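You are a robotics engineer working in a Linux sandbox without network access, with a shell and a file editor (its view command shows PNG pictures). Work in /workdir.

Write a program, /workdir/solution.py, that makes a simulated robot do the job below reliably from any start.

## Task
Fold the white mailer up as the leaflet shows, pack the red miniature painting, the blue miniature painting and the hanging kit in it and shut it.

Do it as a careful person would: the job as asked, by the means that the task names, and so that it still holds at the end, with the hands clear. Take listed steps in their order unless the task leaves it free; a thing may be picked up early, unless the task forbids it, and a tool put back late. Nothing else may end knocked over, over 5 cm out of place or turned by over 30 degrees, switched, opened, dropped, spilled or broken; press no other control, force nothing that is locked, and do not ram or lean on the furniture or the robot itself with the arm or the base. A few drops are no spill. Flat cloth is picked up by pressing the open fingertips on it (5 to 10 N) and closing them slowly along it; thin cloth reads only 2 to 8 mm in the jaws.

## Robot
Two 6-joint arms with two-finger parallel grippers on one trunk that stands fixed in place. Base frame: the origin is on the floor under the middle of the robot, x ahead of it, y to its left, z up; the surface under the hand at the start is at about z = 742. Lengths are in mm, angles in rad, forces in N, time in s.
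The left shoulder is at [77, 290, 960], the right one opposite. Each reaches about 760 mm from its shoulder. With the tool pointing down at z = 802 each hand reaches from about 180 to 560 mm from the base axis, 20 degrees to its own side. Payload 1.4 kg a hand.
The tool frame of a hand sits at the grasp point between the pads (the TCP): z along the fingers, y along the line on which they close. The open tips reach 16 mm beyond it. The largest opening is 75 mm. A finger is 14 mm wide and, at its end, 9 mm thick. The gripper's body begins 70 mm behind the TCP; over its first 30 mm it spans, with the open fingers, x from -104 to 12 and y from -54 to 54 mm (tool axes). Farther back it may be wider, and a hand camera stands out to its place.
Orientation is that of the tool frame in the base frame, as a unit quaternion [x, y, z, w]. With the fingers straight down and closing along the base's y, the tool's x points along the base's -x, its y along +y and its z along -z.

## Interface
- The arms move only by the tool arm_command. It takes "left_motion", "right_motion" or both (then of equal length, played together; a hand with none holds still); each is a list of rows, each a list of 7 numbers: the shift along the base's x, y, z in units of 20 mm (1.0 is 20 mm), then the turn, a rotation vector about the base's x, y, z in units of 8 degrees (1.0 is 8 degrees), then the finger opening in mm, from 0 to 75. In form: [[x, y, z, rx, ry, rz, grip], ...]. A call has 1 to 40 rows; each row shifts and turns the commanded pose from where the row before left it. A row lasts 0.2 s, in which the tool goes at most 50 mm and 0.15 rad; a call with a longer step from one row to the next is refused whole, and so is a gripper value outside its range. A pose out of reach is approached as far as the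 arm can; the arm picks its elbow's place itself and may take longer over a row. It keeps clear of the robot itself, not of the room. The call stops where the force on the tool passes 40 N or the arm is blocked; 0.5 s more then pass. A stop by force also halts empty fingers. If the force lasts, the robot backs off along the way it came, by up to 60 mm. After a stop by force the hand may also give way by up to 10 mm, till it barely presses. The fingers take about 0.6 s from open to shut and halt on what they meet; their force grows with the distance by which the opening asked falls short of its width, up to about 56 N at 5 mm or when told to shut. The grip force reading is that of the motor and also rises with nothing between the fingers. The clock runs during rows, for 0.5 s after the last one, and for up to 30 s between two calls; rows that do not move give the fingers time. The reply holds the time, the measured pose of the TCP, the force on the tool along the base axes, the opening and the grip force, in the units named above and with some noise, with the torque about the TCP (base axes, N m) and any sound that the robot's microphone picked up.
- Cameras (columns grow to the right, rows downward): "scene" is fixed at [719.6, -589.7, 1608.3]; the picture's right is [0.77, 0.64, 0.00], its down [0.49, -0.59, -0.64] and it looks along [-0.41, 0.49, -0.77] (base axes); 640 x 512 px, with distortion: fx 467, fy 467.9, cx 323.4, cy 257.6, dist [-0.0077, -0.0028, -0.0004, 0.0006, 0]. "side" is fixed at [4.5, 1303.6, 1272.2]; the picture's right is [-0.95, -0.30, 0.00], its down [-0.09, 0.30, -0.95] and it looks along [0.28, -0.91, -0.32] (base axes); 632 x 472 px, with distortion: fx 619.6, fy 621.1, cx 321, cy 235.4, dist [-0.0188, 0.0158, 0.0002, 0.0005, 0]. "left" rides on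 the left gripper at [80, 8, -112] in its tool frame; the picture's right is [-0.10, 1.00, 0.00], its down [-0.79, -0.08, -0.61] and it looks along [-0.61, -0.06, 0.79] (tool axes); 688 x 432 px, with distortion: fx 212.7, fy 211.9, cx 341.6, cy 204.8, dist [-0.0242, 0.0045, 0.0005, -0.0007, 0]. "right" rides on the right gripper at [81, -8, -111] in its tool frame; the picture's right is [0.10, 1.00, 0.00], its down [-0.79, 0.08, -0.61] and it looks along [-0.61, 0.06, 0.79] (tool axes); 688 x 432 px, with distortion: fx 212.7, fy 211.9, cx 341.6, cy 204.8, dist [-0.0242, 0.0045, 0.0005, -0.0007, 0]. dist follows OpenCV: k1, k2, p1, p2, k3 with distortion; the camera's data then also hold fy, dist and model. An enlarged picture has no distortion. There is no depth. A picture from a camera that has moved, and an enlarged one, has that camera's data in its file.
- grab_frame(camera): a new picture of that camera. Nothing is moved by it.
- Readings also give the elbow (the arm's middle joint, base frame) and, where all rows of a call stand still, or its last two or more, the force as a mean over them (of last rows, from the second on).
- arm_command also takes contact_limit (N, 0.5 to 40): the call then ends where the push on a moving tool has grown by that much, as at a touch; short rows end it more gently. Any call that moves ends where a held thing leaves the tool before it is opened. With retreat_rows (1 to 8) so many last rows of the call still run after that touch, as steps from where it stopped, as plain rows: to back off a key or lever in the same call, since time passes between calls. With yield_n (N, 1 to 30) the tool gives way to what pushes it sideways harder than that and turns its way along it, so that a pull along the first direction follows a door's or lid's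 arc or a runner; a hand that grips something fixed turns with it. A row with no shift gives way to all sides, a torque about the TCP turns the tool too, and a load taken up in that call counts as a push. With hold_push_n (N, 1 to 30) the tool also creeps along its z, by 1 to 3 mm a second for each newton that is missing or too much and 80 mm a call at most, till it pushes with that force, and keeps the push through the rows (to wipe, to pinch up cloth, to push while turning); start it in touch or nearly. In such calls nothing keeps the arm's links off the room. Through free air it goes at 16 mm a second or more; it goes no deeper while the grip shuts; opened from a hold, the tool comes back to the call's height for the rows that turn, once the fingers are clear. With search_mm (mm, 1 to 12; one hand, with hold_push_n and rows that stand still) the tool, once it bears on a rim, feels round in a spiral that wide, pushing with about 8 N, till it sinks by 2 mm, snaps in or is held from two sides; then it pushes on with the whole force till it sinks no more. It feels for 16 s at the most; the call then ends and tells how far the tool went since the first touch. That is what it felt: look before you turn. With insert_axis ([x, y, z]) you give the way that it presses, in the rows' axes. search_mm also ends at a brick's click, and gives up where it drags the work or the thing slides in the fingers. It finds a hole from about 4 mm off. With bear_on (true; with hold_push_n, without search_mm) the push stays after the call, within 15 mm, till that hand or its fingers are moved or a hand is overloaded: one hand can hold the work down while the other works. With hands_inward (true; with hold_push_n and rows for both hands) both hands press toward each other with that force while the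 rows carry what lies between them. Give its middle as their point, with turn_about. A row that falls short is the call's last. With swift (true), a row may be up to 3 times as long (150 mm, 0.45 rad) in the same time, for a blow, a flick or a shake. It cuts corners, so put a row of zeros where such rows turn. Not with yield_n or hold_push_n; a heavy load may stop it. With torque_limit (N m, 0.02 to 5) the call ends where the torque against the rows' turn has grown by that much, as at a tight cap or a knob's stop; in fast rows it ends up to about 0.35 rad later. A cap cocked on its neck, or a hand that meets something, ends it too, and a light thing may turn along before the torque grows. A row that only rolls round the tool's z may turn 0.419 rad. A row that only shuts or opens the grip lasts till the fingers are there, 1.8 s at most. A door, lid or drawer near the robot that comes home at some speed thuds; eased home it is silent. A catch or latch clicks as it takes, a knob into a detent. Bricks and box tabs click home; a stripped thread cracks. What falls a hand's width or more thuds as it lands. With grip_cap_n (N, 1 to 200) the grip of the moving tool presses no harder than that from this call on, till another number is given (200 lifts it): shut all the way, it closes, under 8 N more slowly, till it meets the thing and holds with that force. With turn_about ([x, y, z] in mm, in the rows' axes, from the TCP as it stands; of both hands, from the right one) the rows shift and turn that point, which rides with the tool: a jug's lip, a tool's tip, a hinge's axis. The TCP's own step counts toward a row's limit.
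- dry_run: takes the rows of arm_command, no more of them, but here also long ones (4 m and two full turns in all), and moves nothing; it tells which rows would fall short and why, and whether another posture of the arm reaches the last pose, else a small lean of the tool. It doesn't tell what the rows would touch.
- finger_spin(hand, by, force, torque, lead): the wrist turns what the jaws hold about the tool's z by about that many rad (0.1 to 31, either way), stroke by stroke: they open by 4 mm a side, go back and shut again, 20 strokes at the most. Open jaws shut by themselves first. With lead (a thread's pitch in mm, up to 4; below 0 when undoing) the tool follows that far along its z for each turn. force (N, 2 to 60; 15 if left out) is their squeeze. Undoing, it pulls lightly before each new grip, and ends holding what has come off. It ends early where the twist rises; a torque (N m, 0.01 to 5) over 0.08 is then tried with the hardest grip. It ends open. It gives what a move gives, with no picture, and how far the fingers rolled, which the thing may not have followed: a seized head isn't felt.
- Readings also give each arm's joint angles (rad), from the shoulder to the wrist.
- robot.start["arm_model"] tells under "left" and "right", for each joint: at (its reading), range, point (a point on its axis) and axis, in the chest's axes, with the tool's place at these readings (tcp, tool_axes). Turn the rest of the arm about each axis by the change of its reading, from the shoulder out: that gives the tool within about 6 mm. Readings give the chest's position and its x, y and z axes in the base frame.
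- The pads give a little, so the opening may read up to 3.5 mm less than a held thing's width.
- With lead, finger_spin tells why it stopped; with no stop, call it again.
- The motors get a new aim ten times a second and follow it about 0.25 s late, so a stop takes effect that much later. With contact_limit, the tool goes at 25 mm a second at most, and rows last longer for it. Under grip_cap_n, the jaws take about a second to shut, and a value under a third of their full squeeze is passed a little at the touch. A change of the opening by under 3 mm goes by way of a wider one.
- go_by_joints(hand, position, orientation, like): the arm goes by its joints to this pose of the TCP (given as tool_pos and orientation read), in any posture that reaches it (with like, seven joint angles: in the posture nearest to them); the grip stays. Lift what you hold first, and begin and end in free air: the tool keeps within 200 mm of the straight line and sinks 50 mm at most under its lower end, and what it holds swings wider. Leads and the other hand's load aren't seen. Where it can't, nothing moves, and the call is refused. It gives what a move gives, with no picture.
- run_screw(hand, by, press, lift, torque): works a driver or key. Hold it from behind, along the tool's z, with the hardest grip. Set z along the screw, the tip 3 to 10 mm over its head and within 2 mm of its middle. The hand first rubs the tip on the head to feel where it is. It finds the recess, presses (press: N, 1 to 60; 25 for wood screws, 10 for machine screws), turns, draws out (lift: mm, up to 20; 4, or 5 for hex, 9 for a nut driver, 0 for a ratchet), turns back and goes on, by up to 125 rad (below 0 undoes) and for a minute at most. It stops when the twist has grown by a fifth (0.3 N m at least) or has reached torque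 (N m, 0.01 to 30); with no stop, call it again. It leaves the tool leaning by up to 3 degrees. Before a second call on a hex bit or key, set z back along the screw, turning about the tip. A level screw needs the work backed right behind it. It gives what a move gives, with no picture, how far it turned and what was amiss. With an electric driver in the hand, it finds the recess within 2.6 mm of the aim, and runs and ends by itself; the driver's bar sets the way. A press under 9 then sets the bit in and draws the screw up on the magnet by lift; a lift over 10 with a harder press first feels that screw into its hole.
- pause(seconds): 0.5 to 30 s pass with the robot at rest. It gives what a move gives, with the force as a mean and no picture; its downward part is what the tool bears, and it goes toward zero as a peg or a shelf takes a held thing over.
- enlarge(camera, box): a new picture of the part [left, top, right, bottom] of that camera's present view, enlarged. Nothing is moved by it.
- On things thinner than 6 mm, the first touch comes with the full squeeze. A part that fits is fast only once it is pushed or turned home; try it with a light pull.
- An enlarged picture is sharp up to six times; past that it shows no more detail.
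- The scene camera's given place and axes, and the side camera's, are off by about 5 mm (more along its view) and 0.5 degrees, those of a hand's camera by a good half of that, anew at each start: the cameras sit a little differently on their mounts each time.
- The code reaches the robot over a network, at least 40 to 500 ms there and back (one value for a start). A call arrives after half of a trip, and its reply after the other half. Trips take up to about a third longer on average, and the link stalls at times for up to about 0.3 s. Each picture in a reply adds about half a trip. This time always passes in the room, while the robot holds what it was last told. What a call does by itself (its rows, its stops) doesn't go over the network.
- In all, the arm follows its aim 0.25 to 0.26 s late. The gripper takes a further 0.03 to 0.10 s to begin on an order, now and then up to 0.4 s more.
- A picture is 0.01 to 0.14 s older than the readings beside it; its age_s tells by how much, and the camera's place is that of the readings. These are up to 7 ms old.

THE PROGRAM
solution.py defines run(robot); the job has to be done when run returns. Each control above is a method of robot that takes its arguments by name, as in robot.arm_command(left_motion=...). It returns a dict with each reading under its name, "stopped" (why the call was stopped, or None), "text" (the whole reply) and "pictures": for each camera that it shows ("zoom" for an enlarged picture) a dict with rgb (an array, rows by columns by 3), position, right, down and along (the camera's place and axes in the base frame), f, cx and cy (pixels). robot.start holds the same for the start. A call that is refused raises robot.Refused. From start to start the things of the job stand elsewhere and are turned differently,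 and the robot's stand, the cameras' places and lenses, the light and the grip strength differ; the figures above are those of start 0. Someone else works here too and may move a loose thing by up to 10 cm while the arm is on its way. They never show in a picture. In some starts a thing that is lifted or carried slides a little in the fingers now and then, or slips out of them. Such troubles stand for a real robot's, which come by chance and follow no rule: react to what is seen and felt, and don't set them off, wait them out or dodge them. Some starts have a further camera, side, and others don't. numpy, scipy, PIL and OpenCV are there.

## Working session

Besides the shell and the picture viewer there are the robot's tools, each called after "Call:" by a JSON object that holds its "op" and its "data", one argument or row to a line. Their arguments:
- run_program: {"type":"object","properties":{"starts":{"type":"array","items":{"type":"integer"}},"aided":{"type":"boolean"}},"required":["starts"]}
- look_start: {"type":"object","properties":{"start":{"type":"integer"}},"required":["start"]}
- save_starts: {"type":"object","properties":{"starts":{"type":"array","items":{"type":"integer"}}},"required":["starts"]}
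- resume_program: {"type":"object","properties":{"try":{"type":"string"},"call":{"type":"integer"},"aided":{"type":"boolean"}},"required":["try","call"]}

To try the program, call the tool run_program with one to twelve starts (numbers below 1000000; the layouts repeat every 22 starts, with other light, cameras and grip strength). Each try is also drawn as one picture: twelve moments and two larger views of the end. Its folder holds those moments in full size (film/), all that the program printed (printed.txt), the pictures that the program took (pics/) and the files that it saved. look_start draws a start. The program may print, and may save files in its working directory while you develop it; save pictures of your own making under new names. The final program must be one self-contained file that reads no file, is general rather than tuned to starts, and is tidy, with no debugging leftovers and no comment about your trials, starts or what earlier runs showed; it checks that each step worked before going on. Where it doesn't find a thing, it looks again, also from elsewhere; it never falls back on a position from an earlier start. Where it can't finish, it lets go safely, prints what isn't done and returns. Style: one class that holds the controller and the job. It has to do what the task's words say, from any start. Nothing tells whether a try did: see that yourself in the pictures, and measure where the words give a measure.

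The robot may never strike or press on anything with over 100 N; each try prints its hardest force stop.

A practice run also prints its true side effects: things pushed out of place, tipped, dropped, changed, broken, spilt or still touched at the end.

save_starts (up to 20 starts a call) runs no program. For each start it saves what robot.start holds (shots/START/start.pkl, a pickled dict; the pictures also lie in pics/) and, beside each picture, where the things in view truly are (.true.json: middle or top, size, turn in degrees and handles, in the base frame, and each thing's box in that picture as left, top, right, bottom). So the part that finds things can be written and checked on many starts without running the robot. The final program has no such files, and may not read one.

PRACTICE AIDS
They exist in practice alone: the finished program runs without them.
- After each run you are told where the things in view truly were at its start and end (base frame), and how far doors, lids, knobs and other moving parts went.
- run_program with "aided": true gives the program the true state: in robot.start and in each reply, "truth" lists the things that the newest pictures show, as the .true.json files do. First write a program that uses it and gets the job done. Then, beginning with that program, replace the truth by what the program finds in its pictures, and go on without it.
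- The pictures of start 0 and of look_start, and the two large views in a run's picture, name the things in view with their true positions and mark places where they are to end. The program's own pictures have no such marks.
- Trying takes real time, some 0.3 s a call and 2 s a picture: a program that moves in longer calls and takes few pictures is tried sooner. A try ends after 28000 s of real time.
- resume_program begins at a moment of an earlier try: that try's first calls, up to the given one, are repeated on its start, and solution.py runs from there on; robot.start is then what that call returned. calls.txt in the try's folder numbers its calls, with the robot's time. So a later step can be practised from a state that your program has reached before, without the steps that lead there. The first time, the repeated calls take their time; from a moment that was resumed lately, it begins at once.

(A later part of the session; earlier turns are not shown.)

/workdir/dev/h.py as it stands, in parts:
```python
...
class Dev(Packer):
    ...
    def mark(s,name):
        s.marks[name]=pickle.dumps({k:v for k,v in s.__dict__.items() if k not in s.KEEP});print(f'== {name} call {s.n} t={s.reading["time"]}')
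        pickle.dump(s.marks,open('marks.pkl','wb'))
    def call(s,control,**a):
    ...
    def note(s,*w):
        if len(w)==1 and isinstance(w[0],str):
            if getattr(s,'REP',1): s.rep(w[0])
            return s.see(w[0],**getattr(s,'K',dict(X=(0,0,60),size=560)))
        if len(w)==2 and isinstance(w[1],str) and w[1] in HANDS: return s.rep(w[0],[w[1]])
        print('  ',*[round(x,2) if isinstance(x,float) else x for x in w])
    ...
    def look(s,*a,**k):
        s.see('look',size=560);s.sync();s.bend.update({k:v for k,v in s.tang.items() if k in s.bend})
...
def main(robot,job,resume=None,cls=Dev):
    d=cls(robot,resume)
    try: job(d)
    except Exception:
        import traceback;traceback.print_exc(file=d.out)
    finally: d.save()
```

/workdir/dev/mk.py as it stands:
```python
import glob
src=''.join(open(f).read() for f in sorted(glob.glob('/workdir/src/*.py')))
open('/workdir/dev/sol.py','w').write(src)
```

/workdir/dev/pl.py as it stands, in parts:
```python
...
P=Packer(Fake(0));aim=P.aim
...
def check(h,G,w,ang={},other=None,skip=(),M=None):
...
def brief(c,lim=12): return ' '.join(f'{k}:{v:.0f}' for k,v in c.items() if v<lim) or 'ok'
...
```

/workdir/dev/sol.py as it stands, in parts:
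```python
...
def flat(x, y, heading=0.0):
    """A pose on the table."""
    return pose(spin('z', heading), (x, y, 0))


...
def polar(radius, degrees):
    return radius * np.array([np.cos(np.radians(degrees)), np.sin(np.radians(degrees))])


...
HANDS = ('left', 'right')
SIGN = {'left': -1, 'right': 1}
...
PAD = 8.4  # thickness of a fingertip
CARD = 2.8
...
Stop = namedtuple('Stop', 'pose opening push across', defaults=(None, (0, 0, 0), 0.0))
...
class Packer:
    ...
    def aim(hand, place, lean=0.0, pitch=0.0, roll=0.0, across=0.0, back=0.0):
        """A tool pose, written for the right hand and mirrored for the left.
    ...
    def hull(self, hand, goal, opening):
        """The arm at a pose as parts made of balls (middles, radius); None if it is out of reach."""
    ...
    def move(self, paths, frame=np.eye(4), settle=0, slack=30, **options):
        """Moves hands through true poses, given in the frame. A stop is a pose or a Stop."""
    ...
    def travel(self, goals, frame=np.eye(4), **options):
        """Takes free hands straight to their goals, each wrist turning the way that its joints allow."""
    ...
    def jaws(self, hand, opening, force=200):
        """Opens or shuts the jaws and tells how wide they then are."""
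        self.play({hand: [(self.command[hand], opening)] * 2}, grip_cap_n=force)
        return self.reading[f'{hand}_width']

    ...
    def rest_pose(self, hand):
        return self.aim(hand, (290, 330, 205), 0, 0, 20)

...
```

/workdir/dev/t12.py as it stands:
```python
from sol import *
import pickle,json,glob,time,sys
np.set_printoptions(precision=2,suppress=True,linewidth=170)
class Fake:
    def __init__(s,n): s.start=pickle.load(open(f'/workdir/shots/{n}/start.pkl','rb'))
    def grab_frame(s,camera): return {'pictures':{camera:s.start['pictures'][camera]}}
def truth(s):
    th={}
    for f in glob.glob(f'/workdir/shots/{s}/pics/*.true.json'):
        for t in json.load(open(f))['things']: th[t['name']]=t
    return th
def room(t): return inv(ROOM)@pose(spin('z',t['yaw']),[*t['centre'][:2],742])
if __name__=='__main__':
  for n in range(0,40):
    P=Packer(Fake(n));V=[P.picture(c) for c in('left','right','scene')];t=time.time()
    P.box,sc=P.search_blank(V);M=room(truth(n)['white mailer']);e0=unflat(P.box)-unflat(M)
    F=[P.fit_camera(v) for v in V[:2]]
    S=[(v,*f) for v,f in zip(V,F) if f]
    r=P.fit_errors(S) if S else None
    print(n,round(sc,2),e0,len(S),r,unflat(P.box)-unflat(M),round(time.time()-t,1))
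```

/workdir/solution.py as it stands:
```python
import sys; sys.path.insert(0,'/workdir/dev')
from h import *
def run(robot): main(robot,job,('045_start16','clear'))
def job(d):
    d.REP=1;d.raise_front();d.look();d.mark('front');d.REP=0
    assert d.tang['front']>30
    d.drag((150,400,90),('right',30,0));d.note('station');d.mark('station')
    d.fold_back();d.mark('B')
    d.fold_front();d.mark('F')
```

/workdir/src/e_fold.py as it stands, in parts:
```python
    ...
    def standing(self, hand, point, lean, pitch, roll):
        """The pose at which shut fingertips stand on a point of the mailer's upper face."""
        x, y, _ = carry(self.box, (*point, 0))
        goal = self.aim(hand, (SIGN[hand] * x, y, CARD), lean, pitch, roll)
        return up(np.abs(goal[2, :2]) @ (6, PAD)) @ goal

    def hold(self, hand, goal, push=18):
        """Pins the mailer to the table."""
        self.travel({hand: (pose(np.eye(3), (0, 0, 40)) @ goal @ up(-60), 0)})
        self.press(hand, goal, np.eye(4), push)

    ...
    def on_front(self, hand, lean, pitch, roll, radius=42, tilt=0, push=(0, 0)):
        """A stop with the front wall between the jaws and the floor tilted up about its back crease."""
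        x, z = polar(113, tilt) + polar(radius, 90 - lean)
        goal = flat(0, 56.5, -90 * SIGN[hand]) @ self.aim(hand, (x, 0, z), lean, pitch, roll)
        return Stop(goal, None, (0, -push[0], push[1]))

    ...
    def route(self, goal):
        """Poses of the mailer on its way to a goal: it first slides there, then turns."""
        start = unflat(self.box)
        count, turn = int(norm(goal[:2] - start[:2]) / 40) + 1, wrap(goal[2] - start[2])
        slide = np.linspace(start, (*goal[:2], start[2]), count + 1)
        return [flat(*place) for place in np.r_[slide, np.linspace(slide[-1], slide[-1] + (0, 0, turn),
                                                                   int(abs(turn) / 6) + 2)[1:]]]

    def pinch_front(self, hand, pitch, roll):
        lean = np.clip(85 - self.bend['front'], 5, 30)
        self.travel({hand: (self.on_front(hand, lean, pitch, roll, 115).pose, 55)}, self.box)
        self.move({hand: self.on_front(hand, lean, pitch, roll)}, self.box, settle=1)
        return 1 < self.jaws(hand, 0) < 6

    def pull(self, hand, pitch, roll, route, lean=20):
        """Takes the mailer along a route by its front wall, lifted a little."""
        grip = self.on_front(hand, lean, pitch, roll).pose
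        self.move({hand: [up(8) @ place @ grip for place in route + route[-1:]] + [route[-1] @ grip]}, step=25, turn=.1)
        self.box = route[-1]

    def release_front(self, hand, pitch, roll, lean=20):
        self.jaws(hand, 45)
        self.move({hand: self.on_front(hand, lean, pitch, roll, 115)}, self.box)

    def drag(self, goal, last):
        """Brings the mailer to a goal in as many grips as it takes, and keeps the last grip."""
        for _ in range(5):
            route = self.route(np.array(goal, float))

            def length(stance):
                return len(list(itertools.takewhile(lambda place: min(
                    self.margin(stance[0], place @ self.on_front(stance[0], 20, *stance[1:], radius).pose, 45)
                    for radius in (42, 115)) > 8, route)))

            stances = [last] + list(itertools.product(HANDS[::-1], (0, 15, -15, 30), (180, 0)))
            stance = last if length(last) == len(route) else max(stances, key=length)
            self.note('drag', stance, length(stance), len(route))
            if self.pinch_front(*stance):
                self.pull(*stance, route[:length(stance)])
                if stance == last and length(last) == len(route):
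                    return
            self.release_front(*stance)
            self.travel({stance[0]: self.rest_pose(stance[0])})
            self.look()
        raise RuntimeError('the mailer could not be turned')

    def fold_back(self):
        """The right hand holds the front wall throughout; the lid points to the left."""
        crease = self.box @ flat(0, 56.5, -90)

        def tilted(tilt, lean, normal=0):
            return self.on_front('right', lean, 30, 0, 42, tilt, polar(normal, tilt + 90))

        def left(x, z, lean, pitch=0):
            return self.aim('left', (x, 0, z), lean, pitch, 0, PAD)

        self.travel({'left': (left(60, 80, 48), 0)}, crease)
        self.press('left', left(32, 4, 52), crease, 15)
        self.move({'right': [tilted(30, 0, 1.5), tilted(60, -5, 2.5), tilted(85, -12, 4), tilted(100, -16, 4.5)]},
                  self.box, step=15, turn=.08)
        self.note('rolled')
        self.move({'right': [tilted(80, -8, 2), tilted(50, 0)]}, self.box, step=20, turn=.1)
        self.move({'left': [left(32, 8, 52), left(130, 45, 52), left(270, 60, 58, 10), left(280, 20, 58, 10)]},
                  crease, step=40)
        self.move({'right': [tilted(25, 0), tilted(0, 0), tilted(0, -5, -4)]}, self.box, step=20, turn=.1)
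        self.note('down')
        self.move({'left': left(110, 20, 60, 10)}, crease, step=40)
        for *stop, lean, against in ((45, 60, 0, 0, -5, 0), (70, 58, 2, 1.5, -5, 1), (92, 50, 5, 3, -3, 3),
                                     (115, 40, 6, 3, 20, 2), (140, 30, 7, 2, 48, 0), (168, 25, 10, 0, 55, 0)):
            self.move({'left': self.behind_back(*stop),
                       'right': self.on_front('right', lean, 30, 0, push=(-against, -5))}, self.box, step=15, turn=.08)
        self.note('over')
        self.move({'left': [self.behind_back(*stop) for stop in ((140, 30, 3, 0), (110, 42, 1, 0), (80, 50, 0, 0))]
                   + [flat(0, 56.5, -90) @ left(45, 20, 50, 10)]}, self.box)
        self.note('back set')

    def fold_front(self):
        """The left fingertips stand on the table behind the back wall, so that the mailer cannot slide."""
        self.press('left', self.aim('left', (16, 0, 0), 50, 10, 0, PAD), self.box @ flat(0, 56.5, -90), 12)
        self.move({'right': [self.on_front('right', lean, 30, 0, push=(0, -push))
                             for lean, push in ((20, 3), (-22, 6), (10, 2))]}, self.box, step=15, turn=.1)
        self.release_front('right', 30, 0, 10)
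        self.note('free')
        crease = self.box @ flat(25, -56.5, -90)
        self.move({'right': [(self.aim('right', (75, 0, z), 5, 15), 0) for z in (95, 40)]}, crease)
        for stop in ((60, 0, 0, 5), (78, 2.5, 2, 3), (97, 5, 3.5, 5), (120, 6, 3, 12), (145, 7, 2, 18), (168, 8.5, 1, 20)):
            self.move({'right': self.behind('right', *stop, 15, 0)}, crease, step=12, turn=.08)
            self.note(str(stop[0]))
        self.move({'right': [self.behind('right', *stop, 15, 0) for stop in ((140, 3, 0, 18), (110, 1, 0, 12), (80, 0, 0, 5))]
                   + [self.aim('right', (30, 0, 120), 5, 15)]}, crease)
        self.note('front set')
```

```bash
cd /workdir; cat src/c_eye.py; cat dev/dry.py dev/pl.py; ls pics | head -30; ls runs
```

```text
    # ------------------------------------------------------------ pictures

    def picture(self, camera):
        view = dict(self.call('grab_frame', camera=camera)['pictures'][camera], camera=camera)
        turn = Rotation.from_matrix(np.array([view['right'], view['down'], view['along']]).T).as_matrix()
        view['pose'] = inv(ROOM) @ pose(turn, view['position'])
        if camera in HANDS:
            view['joints'], view['mount'] = self.read_joints(camera), inv(self.read_pose(camera)) @ view['pose']
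            view['pose'] = self.camera_pose(view, self.errors[camera])
        view['colour'] = view['rgb'].astype(np.float32)
        return view

    def camera_pose(self, view, errors):
        mount = view['mount'] @ pose(rot(np.radians(errors[18:21])), errors[21:24])
        return self.true_pose(view['camera'], view['joints'], errors) @ mount

    @staticmethod
    def project(view, points, camera=None):
        """Pixels of points; those behind the lens or far out of its field land far off the picture."""
        camera = view['pose'] if camera is None else camera
        local = (np.asarray(points, float) - camera[:3, 3]) @ camera[:3, :3]
        depth = np.maximum(local[..., 2], 1e-3)
        x, y = np.clip(local[..., 0] / depth, -50, 50), np.clip(local[..., 1] / depth, -50, 50)
        k1, k2, p1, p2, k3 = view.get('dist', (0, 0, 0, 0, 0))
        r2 = np.minimum(x * x + y * y, 5)
        gain = 1 + r2 * (k1 + r2 * (k2 + r2 * k3))
        x, y = x * gain + 2 * p1 * x * y + p2 * (r2 + 2 * x * x), y * gain + p1 * (r2 + 2 * y * y) + 2 * p2 * x * y
        return np.stack([view['f'] * x + view['cx'], view.get('fy', view['f']) * y + view['cy']], -1)

    @staticmethod
    def sample(view, pixels):
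        """Colours at pixels; black off the picture."""
        where = [pixels[..., 1], pixels[..., 0]]
        return np.stack([map_coordinates(view['colour'][..., band], where, order=1) for band in range(3)], -1)

    @staticmethod
    def warmth(colour):
        return (colour[..., 0] - colour[..., 2]) / (colour.sum(-1) + 10)

    def is_wood(self, colour):
        return (self.warmth(colour) > 0.095) & (colour[..., 0] > 45)

    def is_card(self, colour):
        return (np.abs(self.warmth(colour)) < 0.085) & (colour[..., 2] > 85)

    # ------------------------------------------------------------ the mailer's shape

    @staticmethod
    def panel_poses(bend):
        """For each panel, the motion that takes it from the flat blank's middle plane to its place."""
        poses = {}
        for name, (parent, point, axis, _) in PANELS.items():
            turn, point = rot(np.radians(bend[name]) * np.r_[axis, 0.]), np.r_[point, 0.]
            above = poses[parent] if parent else pose(np.eye(3), (0, 0, CARD / 2))
            poses[name] = above @ pose(turn, point - turn @ point)
        return poses

    @staticmethod
    def rim(name, spacing):
        """Points along a panel's outline, and the outline's direction at each."""
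        outline = np.array(PANELS[name][3], float)
        points, directions = [], []
        for start, end in zip(outline, np.roll(outline, -1, 0)):
            length = norm(end - start)
            count = max(1, int(length / spacing)) if length > 5 else 0
            points += [np.r_[start + (end - start) * (index + .5) / count, 0] for index in range(count)]
            directions += [np.r_[end - start, 0] / length] * count
        return np.array(points), np.array(directions)

    def silhouette(self, view, box, bend, camera=None):
        """Where the mailer's outline shows in a view: panel, point on it, pixel and outward direction."""
        poses = {name: box @ motion for name, motion in self.panel_poses(bend).items()}
        eye = (view['pose'] if camera is None else camera)[:3, 3]
        size = np.array(view['rgb'].shape[1::-1])
        cover, found = np.zeros(size[::-1], np.uint8), []
        for name, motion in poses.items():
            points, directions = self.rim(name, 4)
            pixels = self.project(view, carry(motion, points), camera)
            along = self.project(view, carry(motion, points + directions), camera) - pixels
            outward = np.c_[-along[:, 1], along[:, 0]] / (norm(along, axis=1)[:, None] + 1e-9)
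            outward *= np.sign(carry(inv(motion), eye)[2])
            rise = self.project(view, carry(motion, points + (0, 0, 1)), camera) - pixels
            points[:, 2] = np.sign((rise * outward).sum(1)) * CARD / 2
            pixels = self.project(view, carry(motion, points), camera)
            cv2.fillPoly(cover, [np.round(pixels).astype(np.int32)], 1)
            found.append((np.full(len(points), name, object), points, pixels, outward))
        names, points, pixels, outward = map(np.concatenate, zip(*found))
        keep = ((pixels > 6) & (pixels < size - 7)).all(1)
        for distance in (3, 5):
            beyond = np.clip(np.round(pixels + distance * outward).astype(int), 0, size - 1)
            keep &= cover[beyond[:, 1], beyond[:, 0]] == 0
        return names[keep], points[keep], pixels[keep], outward[keep]

    def edges(self, view, pixels, outward, reach):
        """Seeks the step from card to table along each direction; tells where it was found and how far off."""
        offsets = np.arange(-reach - 4, reach + 4.01, 0.5)
        colour = self.sample(view, pixels[:, None] + offsets[None, :, None] * outward[:, None])
        step = colour[:, 6:-10, 2] - colour[:, 10:-6, 2]
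        fitting = (self.warmth(colour[:, 2:-14]) < 0.08) & self.is_wood(colour[:, 16:])
        score = np.where(fitting, step / (1 + (offsets[8:-8] / reach) ** 2), 0)
        rows, best = np.arange(len(pixels)), score.argmax(1)
        found = (score[rows, best] > 14) & (best > 0) & (best < score.shape[1] - 1)
        best = np.clip(best, 1, score.shape[1] - 2)
        before, peak, after = (step[rows, best + index] for index in (-1, 0, 1))
        fine = np.clip((before - after) / (2 * (before - 2 * peak + after) - 1e-6), -1, 1)
        return found, offsets[8:-8][best] + fine / 2

    def search_blank(self, views):
        """The flat blank's rough pose, and how well it matches (0 to 1)."""
        cell = 5
        xs, ys = np.arange(-700, 701, cell), np.arange(50, 901, cell)
        grid = np.stack(np.meshgrid(xs, ys, [CARD]), -1)[:, :, 0]
        colours = [self.sample(view, self.project(view, grid)) for view in views]
        votes = sum(self.is_card(colour).astype(float) - self.is_wood(colour) for colour in colours)
        votes = np.clip(votes, -1, 1)
        matches = []
        for heading in range(-180, 180, 4):
            shape = np.zeros((141, 141), np.uint8)
            for *_, outline in PANELS.values():
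                corners = np.array(outline) @ spin('z', heading)[:2, :2].T / cell + 70
                cv2.fillPoly(shape, [np.round(corners).astype(np.int32)], 1)
            border = cv2.dilate(shape, np.ones((13, 13))) - shape
            score = fftconvolve(votes, (shape / shape.sum() - border / border.sum())[::-1, ::-1], 'same') / 2
            row, column = np.unravel_index(score.argmax(), score.shape)
            matches.append((score[row, column], xs[column], ys[row], heading))
        score, *place = max(matches)
        return flat(*place), score

    def fit_camera(self, view):
        """The camera's pose in the frame of the flat blank, with a weight matrix; None if the fit is poor."""
        camera = inv(self.box) @ view['pose']
        for reach in (28, 16, 8, 4, 3):
            names, points, pixels, outward = self.silhouette(view, np.eye(4), self.bend, camera)
            found, offsets = self.edges(view, pixels, outward, reach)
            found &= ~np.isin(names, LID_PANELS)
            if found.sum() < 60:
                return None
            points, outward = points[found] + (0, 0, CARD / 2), outward[found]
            seen = pixels[found] + offsets[found, None] * outward

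            def misses(change):
                moved = camera @ pose(rot(change[:3] / 200), change[3:])
                return ((self.project(view, points, moved) - seen) * outward).sum(1)

            change, left, weight = refine(misses, np.zeros(6), 5, reach / 6)
            camera = camera @ pose(rot(change[:3] / 200), change[3:])
        if np.median(np.abs(left)) > 0.4:
            return None
        spread = inv(weight) + np.diag([.3, .3, .3, .4, .4, .4]) ** 2
        return camera, inv(np.linalg.cholesky(spread))

    def fit_errors(self, sightings):
        """Fits the errors of both arms and the blank's pose to the camera poses that the blank revealed."""
        expected = np.repeat([1.5, .6, .7, 4, .3, 2.5], [6, 6, 3, 3, 3, 3])

        def misses(guess):
            errors, box = dict(zip(HANDS, guess[3:].reshape(2, 24))), flat(*guess[:3])
            parts = [errors[hand] / expected for hand in HANDS]
            for view, camera, weight in sightings:
                gap = inv(box @ camera) @ self.camera_pose(view, errors[view['camera']])
                parts.append(weight @ np.r_[200 * unrot(gap), gap[:3, 3]])
            return np.concatenate(parts)

        guess = refine(misses, np.r_[unflat(self.box), self.errors['left'], self.errors['right']], 1, 1e3)[0]
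        guess, left, _ = refine(misses, guess, 3, 3)
        self.box, self.errors = flat(*guess[:3]), dict(zip(HANDS, guess[3:].reshape(2, 24)))
        return norm(left[48:].reshape(-1, 6), axis=1)


    # ------------------------------------------------------------ finding the goods

    def spot(self, view, name, base=0.0):
        """One of the goods as a view shows it, lying at a height: its pose and the fit's miss; None if unseen."""
        hue, saturation, value = np.moveaxis(cv2.cvtColor(view['rgb'], cv2.COLOR_RGB2HSV_FULL).astype(float), -1, 0)
        size, (middle, spread, vivid) = GOODS[name]
        mask = (np.abs(wrap(hue * 360 / 256 - middle)) < spread) & (saturation > vivid) & (value > 35)
        mask = cv2.morphologyEx(mask.astype(np.uint8), cv2.MORPH_CLOSE, np.ones((3, 3)))
        mask = cv2.morphologyEx(mask, cv2.MORPH_OPEN, np.ones((3, 3)))
        corners = np.array(list(itertools.product((-.5, .5), (-.5, .5), (0, 1)))) * size + (0, 0, base)
        directions, fits = polar(1, np.arange(0, 360, 10)), []
        for patch in sorted(cv2.findContours(mask, cv2.RETR_EXTERNAL, cv2.CHAIN_APPROX_SIMPLE)[0], key=cv2.contourArea)[-4:]:
            pixels = patch[:, 0].astype(float)
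            ray = np.r_[((pixels.min(0) + pixels.max(0)) / 2 - (view['cx'], view['cy'])) / view['f'], 1]
            depth = (base + 8 - view['pose'][2, 3]) / (view['pose'][2, :3] @ ray)
            x, y, _ = carry(view['pose'], ray * depth)
            if depth < 0 or abs(x) > 640 or not 150 < y < 720 or cv2.contourArea(patch) * (depth / view['f']) ** 2 < 700:
                continue
            extent = (pixels @ directions).max(0) + 0.5

            def misses(guess):
                return (self.project(view, carry(flat(*guess), corners)) @ directions).max(0) - extent

            for heading in (0, 45, 90, 135):
                place, left, _ = refine(misses, (x, y, heading), 8, 1.5)
                fits.append((np.abs(left).mean() * depth / view['f'], *place))
        if not fits or min(fits)[0] > 12:
            return None
        return flat(*min(fits)[1:]), min(fits)[0]
"""offline check of solution.py's job"""
import sys; sys.path.insert(0,'/workdir/dev'); sys.path.insert(0,'/workdir')
import h,os
from h import *
from pl import pdist
os.makedirs('/tmp/dry',exist_ok=True);os.chdir('/tmp/dry')
class R:
    start={}
def dry(cls):
  class Dry(cls):
    def __init__(s,robot,resume=None):
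        out=sys.stdout;super().__init__(robot,resume);sys.stdout=s.out=out;s.T=0
    def play(s,stops,step=30,turn=.13,**o):
        rows={k:s.rows(k,p,step,turn) for k,p in stops.items()};worst={}
        n=max(map(len,rows.values()));s.T+=n*.2+.9
        for i in range(n):
            for k,p in rows.items():
                if i<len(p):
                    r=p[i];tw,sf=np.radians(r[3:6])*8@ROOM[:3,:3],20*np.array(r[:3])@ROOM[:3,:3]
                    s.command[k]=pose(rot(tw)@s.command[k][:3,:3],s.command[k][:3,3]+sf);s.grip[k]=r[6]
            if i%2 and i<n-1: continue
            H={k:s.hull(k,s.command[k],s.grip[k]) for k in HANDS};c={}
            for k in rows:
                if H[k] is None: c[k+' ik']=-99
                else:
                    c[k+' slab']=s.trunk_gap(H[k])-18
                    c[k+' leaflet']=min((np.hypot(np.maximum(0,p[:,0]+130),np.maximum(0,585+np.maximum(p[:,2],0)*.2-p[:,1]))-r).min() for p,r in H[k].values())-10
            if all(H.values()): c['arms']=s.gap(*H.values())-45
            for k,v in c.items():
                if v<worst.get(k,(0,))[0]: worst[k]=(round(v),f'{i+1}/{n}')
        if worst:
            import traceback;print('  DRY',[f'{f.name}:{f.lineno}' for f in traceback.extract_stack() if f.name not in('<module>','main','play','move','run')][-3:],worst)
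        for k in rows:
            P=ROOM@s.command[k];s.reading[k+'_tool_pos']=P[:3,3];s.reading[k+'_orientation']=Rotation.from_matrix(P[:3,:3]).as_quat()
            q=np.zeros(7);q[JOINTS]=s.inverse(k,s.command[k])[0];s.reading[k+'_joint angles']=q;s.reading[k+'_width']=max(2.6,s.grip[k])
        return True
    def call(s,*a,**k): return {'text':'','stopped':None}
    def see(s,*a,**k): pass
    rep=tr=sync=mark=save=picture=look=note=see
  return Dry
import solution
def main(robot,job,resume=None,cls=Dev):
    d=dry(cls)(robot,resume);d.DRY=True
    job(d);print('dry ok, seconds',round(d.T))
if __name__=='__main__':
    solution.main=main;solution.run(R())
from t12 import *
from h import sh
P=Packer(Fake(0));aim=P.aim
def pdist(F,o,X):
    Y=(X-F[:3,3])@F[:3,:3];o=np.array(o,float);e=np.roll(o,-1,0)-o
    d=Y[:,None,:2]-o[None];t=np.clip((d*e).sum(2)/(e*e).sum(1),0,1)
    dd=np.linalg.norm(d-t[...,None]*e,axis=2).min(1)
    a=o[None];b=np.roll(o,-1,0)[None];y=Y[:,None,1];x=Y[:,None,0]
    cr=((a[...,1]>y)!=(b[...,1]>y))&(x<a[...,0]+(y-a[...,1])*(b[...,0]-a[...,0])/(b[...,1]-a[...,1]+1e-9))
    ins=cr.sum(1)%2==1
    return np.hypot(np.where(ins,0,dd),Y[:,2])-1.4
LONG={sh(k):k for k in PANELS}
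def bends(a):
    b=dict.fromkeys(PANELS,0.)
    for k,v in a.items():
        for kk in ([k] if k in LONG else ['l'+k,'r'+k]): b[LONG[kk]]=v
    return b
CY=385
def check(h,G,w,ang={},other=None,skip=(),M=None):
    M=flat(0,CY) if M is None else M;H=P.hull(h,M@G,w)
    if H is None:return {'ik':-1}
    q=P.inverse(h,M@G)[0];rg=P.chain[h]['range']
    F=P.panel_poses(bends(ang));out={'slab':P.trunk_gap(H)-18,'lim':np.degrees(np.minimum(q-rg[:,0],rg[:,1]-q).min()-.06)*3}
    H['fingers']=(carry(M@G,P.finger_points(w,4)),0)
    out['table']=min(p[:,2].min()-r for k,(p,r) in H.items() if k!='fingers')
    z=H['fingers'][0][:,2].min()
    if z<-2: out['tipz']=z
    for k in PANELS:
        if sh(k) in skip or abs(F[k][2,2]-1)<1e-6:continue
        d,j=min((pdist(M@F[k],PANELS[k][3],p).min()-r,j) for j,(p,r) in H.items());out[sh(k)+'/'+j[:3]]=d
    if other is not None:
        O=P.hull(OTHER[h],M@other[0],other[1]);out['oth']=-99 if O is None else P.gap(H,O)-15
    return out
def brief(c,lim=12): return ' '.join(f'{k}:{v:.0f}' for k,v in c.items() if v<lim) or 'ok'
def scan(f,a,b,ok=10):
    print('     '+''.join(f'{j:>10}' for j in b))
    for i in a:
        row=''
        for j in b:
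            c=f(i,j);k=min(c,key=c.get);row+=f"{'.' if k=='ik' else 'ok' if c[k]>ok else k[:7]+str(round(c[k])):>10}"
        print(f'{i:>5}'+row)
003_start18
004_start1
005_start1
006_start1
007_start33
007_start37
008_start33
009_start33
010_start33
011_start33
012_start33
013_start33
014_start33
015_start33
016_start33
017_start33
018_start33
019_start33
020_start33
021_start33
022_start33
023_start33
024_start33
025_start33
026_start33
027_start33
028_start12
028_start21
029_start1
030_start1
031_start1
032_start18
033_start18
034_start18
035_start18
036_start18
037_start18
038_start18
039_start18
040_start18
041_start18
042_start18
043_start18
044_start18
045_start16
045_start9
046_start16
```

```bash
cd /workdir; cat > dev/t23.py <<'E'
from pl import *
import pl
pl.CY=405
A=dict(F=88,B=87)
def tipat(ang,r,back=True,off=8):
    # point outside of right ear
    s=1 if back else -1
    p=np.array([90,56.5*s])+r*np.array([np.cos(np.radians(ang)),-s*np.sin(np.radians(ang))])+off*np.array([np.sin(np.radians(ang)),s*np.cos(np.radians(ang))])
    return p
for ang,lean,pitch,roll in [(0,55,0,0),(0,50,10,0),(0,55,10,0),(0,45,0,0),(30,50,10,0),(45,50,20,0),(60,45,25,0),(90,35,35,0),(90,30,45,0),(120,20,45,0),(140,10,45,0),(160,5,45,0),(160,0,50,0),(160,15,48,0),(160,15,40,-20),(160,25,30,-40)]:
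    for z in (20,):
        p=tipat(ang,38,off=9 if ang>0 else 14)
        G=aim('right',(*p,z),lean,pitch,roll)
        print(ang,lean,pitch,roll,p.round(),brief(check('right',G,0,dict(A,rbe=ang)),20))
E
cd dev; python3 t23.py
```

```text
0 55 0 0 [128.  70.] rbe/fin:4
0 50 10 0 [128.  70.] rbe/fin:-1 rw/bod:14
0 55 10 0 [128.  70.] rbe/fin:-1
0 45 0 0 [128.  70.] rbe/fin:4 rw/bod:5
30 50 10 0 [127.  45.] rbe/fin:-1 rw/bod:15
45 50 20 0 [123.  36.] rbe/fin:-1 rw/bod:19
60 45 25 0 [117.  28.] rbe/fin:-1 rw/bod:10
90 35 35 0 [99. 18.] rfe/bod:18 rbe/fin:-1 rw/fin:2
90 30 45 0 [99. 18.] F/bod:11 rfe/bod:3 rbe/fin:-1
120 20 45 0 [79. 19.] F/bod:4 rfe/bod:-1 rbe/fin:1
140 10 45 0 [67. 25.] F/bod:5 L/fin:15 rfe/bod:4 rbe/fin:0 rw/fin:15
160 5 45 0 [57. 35.] F/bod:13 B/fin:17 L/fin:5 rfe/bod:13 rbe/fin:2 rw/fin:5
160 0 50 0 [57. 35.] F/bod:6 B/fin:17 L/fin:15 rfe/bod:7 rbe/fin:2 rw/fin:16
160 15 48 0 [57. 35.] F/bod:4 B/fin:17 L/fin:11 rfe/bod:2 rbe/fin:3 rw/fin:11
160 15 40 -20 [57. 35.] F/bod:12 B/fin:14 L/bod:-5 T/bod:15 rfe/bod:0 rbe/fin:1 rw/bod:-3
160 25 30 -40 [57. 35.] F/bod:19 B/fin:6 L/bod:13 rfe/bod:2 rbe/fin:1 rw/bod:-5
```

```bash
cd /workdir; python3 - <<'E'
s=open('src/e_fold.py').read()
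s=s.replace("""        self.note('over')
""","""        self.note('over')
        self.call('pause', seconds=30)
""")
s=s.replace("""            self.note(str(stop[0]))
""","""        self.note('over')
        self.call('pause', seconds=30)
""")
s=s.replace("""        self.note('front set')
""","""        self.note('front set')
        self.move({'left': [self.box @ flat(0, 56.5, -90) @ self.aim('left', (x, 0, z), 50, 10, 0, PAD)
                            for x, z in ((16, 0), (30, 15), (120, 80))]})
        self.travel({hand: (self.rest_pose(hand), 75) for hand in HANDS})
""")
s=s.replace("""        lean = np.clip(85 - self.bend['front'], 5, 30)
""","""        lean = np.clip(88 - self.bend['front'], 0, 30)
""")
s=s.replace("""    def pull(self, hand, pitch, roll, route, lean=20):""","""    def pull(self, hand, pitch, roll, route, lean):""")
s=s.replace("""    def release_front(self, hand, pitch, roll, lean=20):""","""    def release_front(self, hand, pitch, roll, lean):""")
s=s.replace("""            route = self.route(np.array(goal, float))
""","""            route, lean = self.route(np.array(goal, float)), np.clip(88 - self.bend['front'], 0, 20)
""")
s=s.replace("self.on_front(stance[0], 20, *stance[1:], radius)","self.on_front(stance[0], lean, *stance[1:], radius)")
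s=s.replace("route[:length(stance)])","route[:length(stance)], lean)")
s=s.replace("""            self.release_front(*stance)
""","""            self.release_front(*stance, lean)
""")
s=s.replace("itertools.product(HANDS[::-1], (0, 15, -15, 30), (180, 0))","itertools.product(hands, (0, 15, -15, 30), (180, 0))")
s=s.replace("def drag(self, goal, last):","def drag(self, goal, last, hands=HANDS[::-1]):")
s+='''
    def fold_back_ear(self, hand):
        """Swings the ear round from behind, reaching in under the lid's wing, and presses it against its wall."""
        def at(angle, force, lean, pitch, off=8, height=22):
            x, y = (90, 56.5) + polar(40, -angle) + polar(off, 90 - angle)
            push = polar(force, -90 - angle)
            return Stop(self.aim(hand, (x, y, height), lean, pitch), 0, (SIGN[hand] * push[0], push[1], 0))

        self.travel({hand: (self.aim(hand, (215, 80, 90), 55), 0)}, self.box)
        self.move({hand: at(0, 0, 55, 0, 22)}, self.box, settle=1)
        for stop in ((0, 0, 55, 0), (30, 1.2, 52, 5), (60, 2, 47, 22), (90, 2.8, 35, 36), (120, 3.6, 18, 42),
                     (145, 4.3, 8, 44), (168, 5, 3, 46)):
            self.move({hand: at(*stop)}, self.box, step=12, turn=.1)
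            self.note(f'ear {stop[0]}')
        self.call('pause', seconds=10)
        self.move({hand: [at(140, 1.5, 8, 44), at(110, 0, 15, 42), at(110, 0, 15, 35, 8, 100)]}, self.box, step=15)
        self.note('ear set')

    def fold_front_ear(self, hand):
        """Swings the ear round with the far finger of the open jaws, then squeezes it against its wall."""
        def at(angle, force, off=CARD / 2, height=35):
            x, y = (90, -56.5) + polar(36, angle) + polar(off, angle - 90)
            push = polar(force, angle + 90)
            across = 37.5 + PAD * (1 + np.cos(np.radians(angle))) / 2
            back = -6 * np.sin(np.radians(angle))
            return Stop(self.aim(hand, (x, y, height), 35, 0, 90, across, back), 75, (SIGN[hand] * push[0], push[1], 0), across)

        self.travel({hand: at(0, 0, 14, 110)}, self.box)
        self.move({hand: at(0, 0, 14)}, self.box, settle=1)
        for stop in ((0, 0), (35, 1.4), (70, 2.4), (100, 3.2), (125, 3.8)):
            self.move({hand: at(*stop)}, self.box, step=12)
            self.note(f'ear {stop[0]}')
        self.move({hand: [(self.aim(hand, (x, y, 35), 35, 0, 90), opening)
                          for x, y, opening in ((58, -56, 60), (55, -55, 40), (55, -55, 20))]}, self.box, step=8)
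        self.jaws(hand, 0, 25)
        self.note('squeezed')
        self.move({hand: [(self.aim(hand, (55, -55, z), 35, 0, 90), 75) for z in (35, 35, 35, 35, 110)]}, self.box)
        self.note('ear set')
'''
open('src/e_fold.py','w').write(s)
E
cat > solution.py <<'E'
import sys; sys.path.insert(0,'/workdir/dev')
from h import *
def run(robot): main(robot,job,('046_start16','station'))
def job(d):
    d.REP=0;d.look()
    d.fold_back();d.mark('B')
    d.fold_front();d.look();d.bend.update(front=max(85,d.bend['front']));d.mark('F')
    d.drag((0,405,0),('right',0,180),['right']);d.release_front('right',0,180,3)
    d.travel({h:d.rest_pose(h) for h in HANDS});d.look();d.mark('std')
    d.REP=1
    g=d.standing('left',(-25,0),25,15,45);d.hold('left',g,18);d.mark('held')
    d.fold_back_ear('right');d.mark('rbe')
    d.fold_front_ear('right');d.mark('rfe')
E
cd dev; python3 mk.py; python3 dry.py
```

```text
  DRY ['job:12', 'fold_back_ear:845'] {'arms': (-15, '4/4')}
  DRY ['job:12', 'fold_back_ear:845'] {'arms': (-38, '2/2')}
  DRY ['job:12', 'fold_back_ear:845'] {'arms': (-38, '1/2')}
  DRY ['job:12', 'fold_back_ear:848'] {'arms': (-40, '1/12')}
  DRY ['job:13', 'fold_front_ear:863'] {'arms': (-11, '2/2')}
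  DRY ['job:13', 'fold_front_ear:865'] {'arms': (-15, '5/5')}
  DRY ['job:13', 'fold_front_ear:867', 'jaws:379'] {'arms': (-13, '1/2')}
  DRY ['job:13', 'fold_front_ear:869'] {'arms': (-13, '1/7')}
dry ok, seconds 152
```

```bash
cd /workdir; cat > dev/t24.py <<'E'
from pl import *
import pl
pl.CY=405;M=flat(0,405);P.box=M
A=dict(F=88,B=87)
work=[(aim('right',(50,30,22),3,46),0),(aim('right',(55,30,22),8,44),0),(aim('right',(55,-55,35),35,0,90),75),(aim('right',(62,-22,35),35,0,90,37.5),75),(aim('right',(70,10,100),15,35),0)]
W=[P.hull('right',M@g,w) for g,w in work]
res=[]
for x,y,lean,pitch,roll in itertools.product((-130,-105,-78,-55),(-25,0,20),(20,35,50),(0,15,30),(-30,0,45,90)):
    g=P.standing('left',(x,y),lean,pitch,roll);H=P.hull('left',g,0)
    if H is None: continue
    gap=min(P.gap(H,w) for w in W)-40
    if gap<-10: continue
    c=check('left',inv(M)@g,0,A);c['gap']=gap
    res.append((min(c.values()),x,y,lean,pitch,roll,brief(c,20)))
for x in (-130,-105,-78,-55):
    for r in sorted([r for r in res if r[1]==x],reverse=True)[:6]: print(round(r[0]),*r[1:])
E
cd dev; python3 t24.py
```

```text
32 -130 0 35 15 -30 ok
25 -130 0 35 30 -30 ok
24 -130 20 35 30 -30 ok
23 -130 0 35 15 90 ok
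21 -130 -25 50 0 0 ok
21 -130 0 50 15 0 ok
17 -105 20 35 30 -30 lfe/bod:17 lbe/fin:18
16 -105 0 35 15 -30 lbe/fin:18 lw/bod:16
16 -105 -25 35 0 -30 lfe/fin:18 lbe/fin:16 lw/bod:16
15 -105 20 50 30 0 table:15 lbe/fin:19 lw/bod:17
12 -105 -25 35 0 90 F/fin:16 lfe/fin:12
11 -105 0 50 30 0 table:15 lfe/bod:11
6 -78 -25 20 15 0 F/fin:9 L/bod:8 lfe/bod:6 lbe/fin:16 lw/bod:7 gap:14
5 -78 0 50 0 90 table:8 L/bod:7 lfe/bod:7 lbe/bod:8 lw/bod:5
5 -78 -25 50 0 90 table:8 F/fin:15 lfe/bod:5
3 -78 20 50 30 -30 table:3 lfe/bod:3 lbe/fin:12
3 -78 -25 35 15 0 F/fin:12 L/bod:17 lfe/bod:3 lbe/fin:13 lw/bod:7
1 -78 0 20 30 0 F/bod:5 L/bod:16 lfe/bod:1 lw/fin:10 gap:10
0 -55 0 50 0 90 table:8 F/bod:15 B/bod:16 L/bod:6 lfe/bod:2 lbe/bod:3 lw/wri:0 gap:4
-1 -55 -25 35 30 0 F/fin:-1 lfe/fin:-1 gap:13
-3 -55 -25 50 0 90 table:8 F/fin:12 lfe/bod:-3 gap:5
-3 -55 0 50 15 -30 table:-0 lfe/bod:-3 lbe/fin:-1 lw/bod:8
-3 -55 20 50 15 90 table:4 F/bod:4 L/bod:12 lfe/bod:-3 lbe/bod:9 lw/bod:10 gap:-1
-3 -55 20 50 15 -30 table:-0 B/fin:7 lfe/bod:15 lbe/fin:-1 lw/bod:-3
```

```bash
cd /workdir; sed -i "s/g=d.standing('left',(-25,0),25,15,45);d.hold('left',g,18)/g=d.standing('left',(-130,0),35,15,-20);d.hold('left',g,24)/" solution.py; cd dev; python3 dry.py
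```

```text
dry ok, seconds 153
```

Call:
{"op": "resume_program", "data": {
  "try": "046_start16",
  "call": 118,
  "aided": true
}}

```text
start 16: the program ran to its end; ended at 464 s after 106 calls; force stops 0; side effects: art mailer left side is still touched; picture: runs/047_start16/film.png
truly, at the start (base frame, mm): white mailer middle [402.0, -49.0, 743.0], turned -135.0 degrees; red miniature painting middle [449.0, 318.0, 750.0], turned -33.0 degrees; white mailer inside top [405.0, -52.0, 745.0], turned -135.0 degrees; blue miniature painting middle [315.0, 251.0, 750.0], turned 2.0 degrees; hanging kit middle [384.0, -348.0, 750.0], turned 81.0 degrees; white mailer right outer wall middle [310.0, -140.0, 743.0], turned to -0.0 degrees (shut 90.0, open 0.0); white mailer right wall top middle [281.0, -168.0, 743.0], turned to 0.0 degrees (shut 90.0, open 0.0); white mailer right front ear middle [256.0, -64.0, 743.0], turned to -0.0 degrees (shut 90.0, open 0.0); white mailer right inner wall middle [253.0, -195.0, 743.0], turned to 0.0 degrees (shut 90.0, open 0.0); white mailer right back ear middle [384.0, -195.0, 743.0], turned to 0.0 degrees (shut 90.0, open 0.0); white mailer left front ear middle [420.0, 97.0, 743.0], turned to -0.0 degrees (shut 90.0, open 0.0); white mailer front wall middle [337.0, 17.0, 743.0], turned to 0.0 degrees (shut 90.0, open 0.0); white mailer back wall middle [468.0, -115.0, 743.0], turned to -0.0 degrees (shut 90.0, open 0.0); white mailer left wall top middle [523.0, 70.0, 743.0], turned to 0.0 degrees (shut 90.0, open 0.0); white mailer right lid wing middle [453.0, -256.0, 743.0], turned to 0.0 degrees (shut 90.0, open 0.0); white mailer left outer wall middle [495.0, 42.0, 743.0], turned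 to -0.0 degrees (shut 90.0, open 0.0)
truly, at the end (base frame, mm): white mailer middle [413.0, -20.0, 744.0], turned -90.0 degrees; red miniature painting middle [360.0, 397.0, 750.0], turned -20.0 degrees; white mailer inside top [417.0, -20.0, 745.0], turned -90.0 degrees; blue miniature painting middle [478.0, 397.0, 750.0], turned -20.0 degrees; hanging kit middle [351.0, -540.0, 750.0], turned 19.0 degrees; white mailer left outer wall middle [412.0, 110.0, 743.0], turned to -0.0 degrees (shut 90.0, open 0.0); white mailer left wall top middle [412.0, 150.0, 743.0], turned to 0.6 degrees (shut 90.0, open 0.0); white mailer left front ear middle [350.0, 94.0, 778.0], turned to -8.6 degrees (shut 90.0, open 0.0); white mailer left inner wall middle [412.0, 189.0, 744.0], turned to -0.0 degrees (shut 90.0, open 0.0); white mailer left back ear middle [483.0, 95.0, 776.0], turned to -14.7 degrees (shut 90.0, open 0.0); white mailer right front ear middle [355.0, -136.0, 779.0], turned to 0.3 degrees (shut 90.0, open 0.0); white mailer front wall middle [355.0, -20.0, 780.0], turned to 86.9 degrees (shut 90.0, open 0.0); white mailer left lid wing middle [499.0, 90.0, 867.0], turned to 0.3 degrees (shut 90.0, open 0.0); white mailer right outer wall middle [414.0, -150.0, 744.0], turned to -0.1 degrees (shut 90.0, open 0.0); white mailer right lid wing middle [500.0, -129.0, 867.0], turned to 0.7 degrees (shut 90.0, open 0.0); white mailer back wall middle [478.0, -20.0, 779.0], turned to 76.2 degrees (shut 90.0, open 0.0)
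truly, parts that move: white mailer right outer wall turns from 90 (shut) to 0 (open) degrees: -0 at the start, -6.2 to 0.6 on the way, -0.1 at the end; white mailer right wall top turns from 90 (shut) to 0 (open) degrees: 0 at the start, 0 to 4 on the way, 1.2 at the end; white mailer right front ear turns from 90 (shut) to 0 (open) degrees: -0 at the start, -21.3 to 13.1 on the way, 0.3 at the end; white mailer right inner wall turns from 90 (shut) to 0 (open) degrees: 0 at the start, 0 to 0.6 on the way, 0.6 at the end; white mailer right back ear turns from 90 (shut) to 0 (open) degrees: 0 at the start, -30.7 to 0.7 on the way, -11.5 at the end; white mailer left front ear turns from 90 (shut) to 0 (open) degrees: -0 at the start, -21.3 to 1 on the way, -8.6 at the end; white mailer front wall turns from 90 (shut) to 0 (open) degrees: 0 at the start, 0 to 145.8 on the way, 86.9 at the end; white mailer back wall turns from 90 (shut) to 0 (open) degrees: -0 at the start, -0 to 148.9 on the way, 76.2 at the end
```

```bash
cd /workdir; ./v all 6 280 | cut -c1-170
```

```text
/workdir/runs/047_start16
resumed station 118 [np.float64(1.3), np.float64(1.4)]
    #0 look lfe=-1 F=68 | dM [  1.5 -10.6  -0.2] tilt1
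    #1 rolled lfe=-1 F=7 B=97 | dM [ 0. 63. -0.] tilt97
    #2 down F=92 B=38 | dM [ 1. -9. -1.] 
    #3 over rbe=-9 F=34 B=142 lbe=-9 | dM [  1. -11.  -1.] 
    #4 back set rbe=-15 F=34 B=88 lbe=-15 | dM [  1. -11.  -1.] 
== B call 142 t=292.3
    #5 free rbe=-15 F=49 B=82 lbe=-15 | dM [-1. -4. -2.] 
    #6 over rfe=-6 rbe=-15 lfe=-6 F=140 B=82 lbe=-15 | dM [-1.  2. -2.] 
    #7 front set rfe=-9 rbe=-15 lfe=-9 F=87 B=81 lbe=-15 | dM [-1.  2. -2.] 
    #8 look rfe=-9 rbe=-15? lfe=-9 F=87 B=81 lbe=-15 | dM [-1.  2. -2.] 
== F call 164 t=358.8
   drag ('right', 0, 0) 17 20
    #9 look rfe=-9 rbe=-15? lfe=-9 F=85? B=80? lbe=-15 | dM [19.3 -3.9 -1.8] 
   drag ('right', 0, 180) 5 5
    #10 look rfe=-9 rbe=-15 lfe=-9 F=84? B=80? lbe=-15? | dM [15.6 -2.9 -1.2] 
== std call 182 t=397.7
== held call 186 t=407.8
[414] ear 0 l:[-134.    -4.2   -0.4] e[48.6 67.4 61.2] F[ 1.2 -0.7 20.7] w0.0 r:[146.1  65.8  27.8] e[17.2  0.6  3.5] F[-0.4 -0.3 -2.2] w0.0
    #11 ear 0 rfe=-9 rbe=-12 lfe=-9 F=84? B=80? lbe=-15 | dM [ 1.  1. -0.] 
[416] ear 30 l:[-133.9   -4.3   -0.4] e[48.6 67.3 61.2] F[ 1.   0.4 20.5] w0.0 r:[140.7  34.6  25.6] e[16.  -2.6  1.2] F[ 2.3  7.4 -3.4] w0.0
    #12 ear 30 rfe=-9 rbe=-12 lfe=-9 F=84? B=80? lbe=-15 | dM [ 1.  1. -0.] 
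[418] ear 60 l:[-134.    -4.4   -0.5] e[48.5 67.3 61.1] F[ 0.6  0.7 21.3] w0.0 r:[124.3  15.4  26.6] e[15.3 -1.7  1.7] F[ 1.   3.5 -2.4] w0.0
    #13 ear 60 rfe=-9 rbe=-12 lfe=-9 F=84? B=80? lbe=-15 | dM [ 1.  1. -0.] 
[420] ear 90 l:[-134.    -4.4   -0.5] e[48.5 67.3 61.1] F[ 0.5 -0.1 21.2] w0.0 r:[99.9 12.4 32.3] e[15.8 -2.8  0.7] F[ 0.8  4.3 -3.1] w0.0
    #14 ear 90 rfe=-9 rbe=-12 lfe=-9 F=84? B=80? lbe=-15 | dM [ 1.  1. -0.] 
[423] ear 120 l:[-134.    -4.4   -0.5] e[48.5 67.3 61.1] F[ 2.8  0.9 21. ] w0.0 r:[71.4 28.6 44.3] e[17.1 -3.7 -0.3] F[ 0.2 -0.1 -1.6] w0.0
    #15 ear 120 rfe=-9 rbe=-12 lfe=-9 F=84 B=79 lbe=-15 | dM [ 1.  1. -0.] 
[424] ear 145 l:[-134.1   -4.4   -0.5] e[48.4 67.3 61.1] F[ 1.2  0.2 20.9] w0.0 r:[55.8 47.4 50.7] e[15.9 -2.   5. ] F[ 4.2 -4.2  2.7] w0.0
    #16 ear 145 rfe=-9? rbe=-12 lfe=-9 F=84 B=79 lbe=-15 | dM [ 1.  1. -0.] 
[426] ear 168 l:[-134.    -4.4   -0.5] e[48.5 67.3 61.1] F[ 1.9 -0.1 20.3] w0.0 r:[54.5 64.1 51.9] e[15.4 -3.6  4.8] F[ 2.6 -3.7  1.9] w0.0
    #17 ear 168 rfe=-9? rbe=-12 lfe=-9 F=84 B=76 lbe=-15 | dM [ 1.  1. -0.] 
[441] ear set l:[-134.1   -4.4   -0.5] e[48.4 67.2 61.1] F[ 0.6 -0.5 21. ] w0.0 r:[ 98.1  14.8 102.7] e[15.  -2.4 -1.3] F[-2.   5.5 -1.5] w0.0
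    #18 ear set rfe=-9 rbe=-12 lfe=-9 F=84? B=76? lbe=-15 | dM [-0.  1. -0.] 
== rbe call 206 t=440.9
[449] ear 0 l:[-134.1   -4.5   -0.5] e[48.4 67.2 61.1] F[ 1.1 -1.  21.8] w0.0 r:[ 141.5 -109.5   36.7] e[14.9 -5.7  2. ] F[ 0.9  3.6 -2.1] w74.7
    #19 ear 0 rfe=-3 rbe=-12? lfe=-9 F=88 B=76? lbe=-15 | dM [-0.  1. -0.] 
[451] ear 35 l:[-134.1   -4.5   -0.5] e[48.4 67.2 61.1] F[ 0.5 -1.1 21.6] w0.0 r:[136.3 -86.1  35. ] e[ 18.9 -15.4  -2. ] F[ 2.7 -6.  -0.1] w74.8
    #20 ear 35 rfe=12 rbe=-12? lfe=-9 F=102 B=76? lbe=-15 | dM [-0.  1. -0.] 
[453] ear 70 l:[-134.3   -4.5   -0.6] e[48.2 67.2 61. ] F[ 1.2  0.2 21.2] w0.0 r:[131.3 -75.3  35. ] e[ 35.3 -19.1  -3.3] F[ 6.4 -6.5  5.1] w74.7
    #21 ear 70 ro=-6 rt=4 rfe=13 rbe=-12? lfe=-9 F=120 B=76? lo=2 lbe=-15 | dM [-0.  1. -0.] tilt2
[454] ear 100 l:[-134.3   -4.5   -0.6] e[48.2 67.2 61. ] F[ 2.4 -0.5 20.3] w0.0 r:[115.7 -81.8  33.6] e[ 40.8 -19.4  -3.5] F[ 6.  -4.3  3.9] w74.7
    #22 ear 100 ro=-5 rt=3 rfe=12 rbe=-12? lfe=-9 F=120 B=76? lo=1 lbe=-15 | dM [-0.  1. -0.] tilt1
[456] ear 125 l:[-134.3   -4.5   -0.6] e[48.2 67.2 61. ] F[ 0.3 -0.6 21.7] w0.0 r:[ 86.8 -92.8  32.8] e[ 25.6 -13.3  -1.8] F[ 1.8 -1.5  0.7] w74.8
    #23 ear 125 ro=-1 rt=1 rfe=6 rbe=-12? lfe=-9 F=113 B=76? lbe=-15 | dM [-0.  1. -0.] 
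[461] squeezed l:[-134.3   -4.5   -0.6] e[48.2 67.2 61. ] F[ 0.7  0.1 21.1] w0.0 r:[ 73.9 -64.6  36.1] e[18.9 -9.3  0.2] F[-0.1 -1.3  1.5] w0.0
    #24 squeezed rt=1 rfe=2 rbe=-12 lfe=-9 F=99 B=76? lbe=-15 | dM [-0.  1. -0.] 
[464] ear set l:[-134.7   -4.    -0.7] e[47.9 67.7 60.9] F[ 1.2  0.2 21.2] w0.0 r:[ 68.4 -58.1 114.8] e[13.7 -3.7  0.8] F[-0.9  1.  -1.8] w75.0
    #25 ear set rt=1? rbe=-12? lfe=-9 F=87 B=76 lbe=-15 | dM [-0.1  5.   1. ] 
== rfe call 224 t=463.6
```

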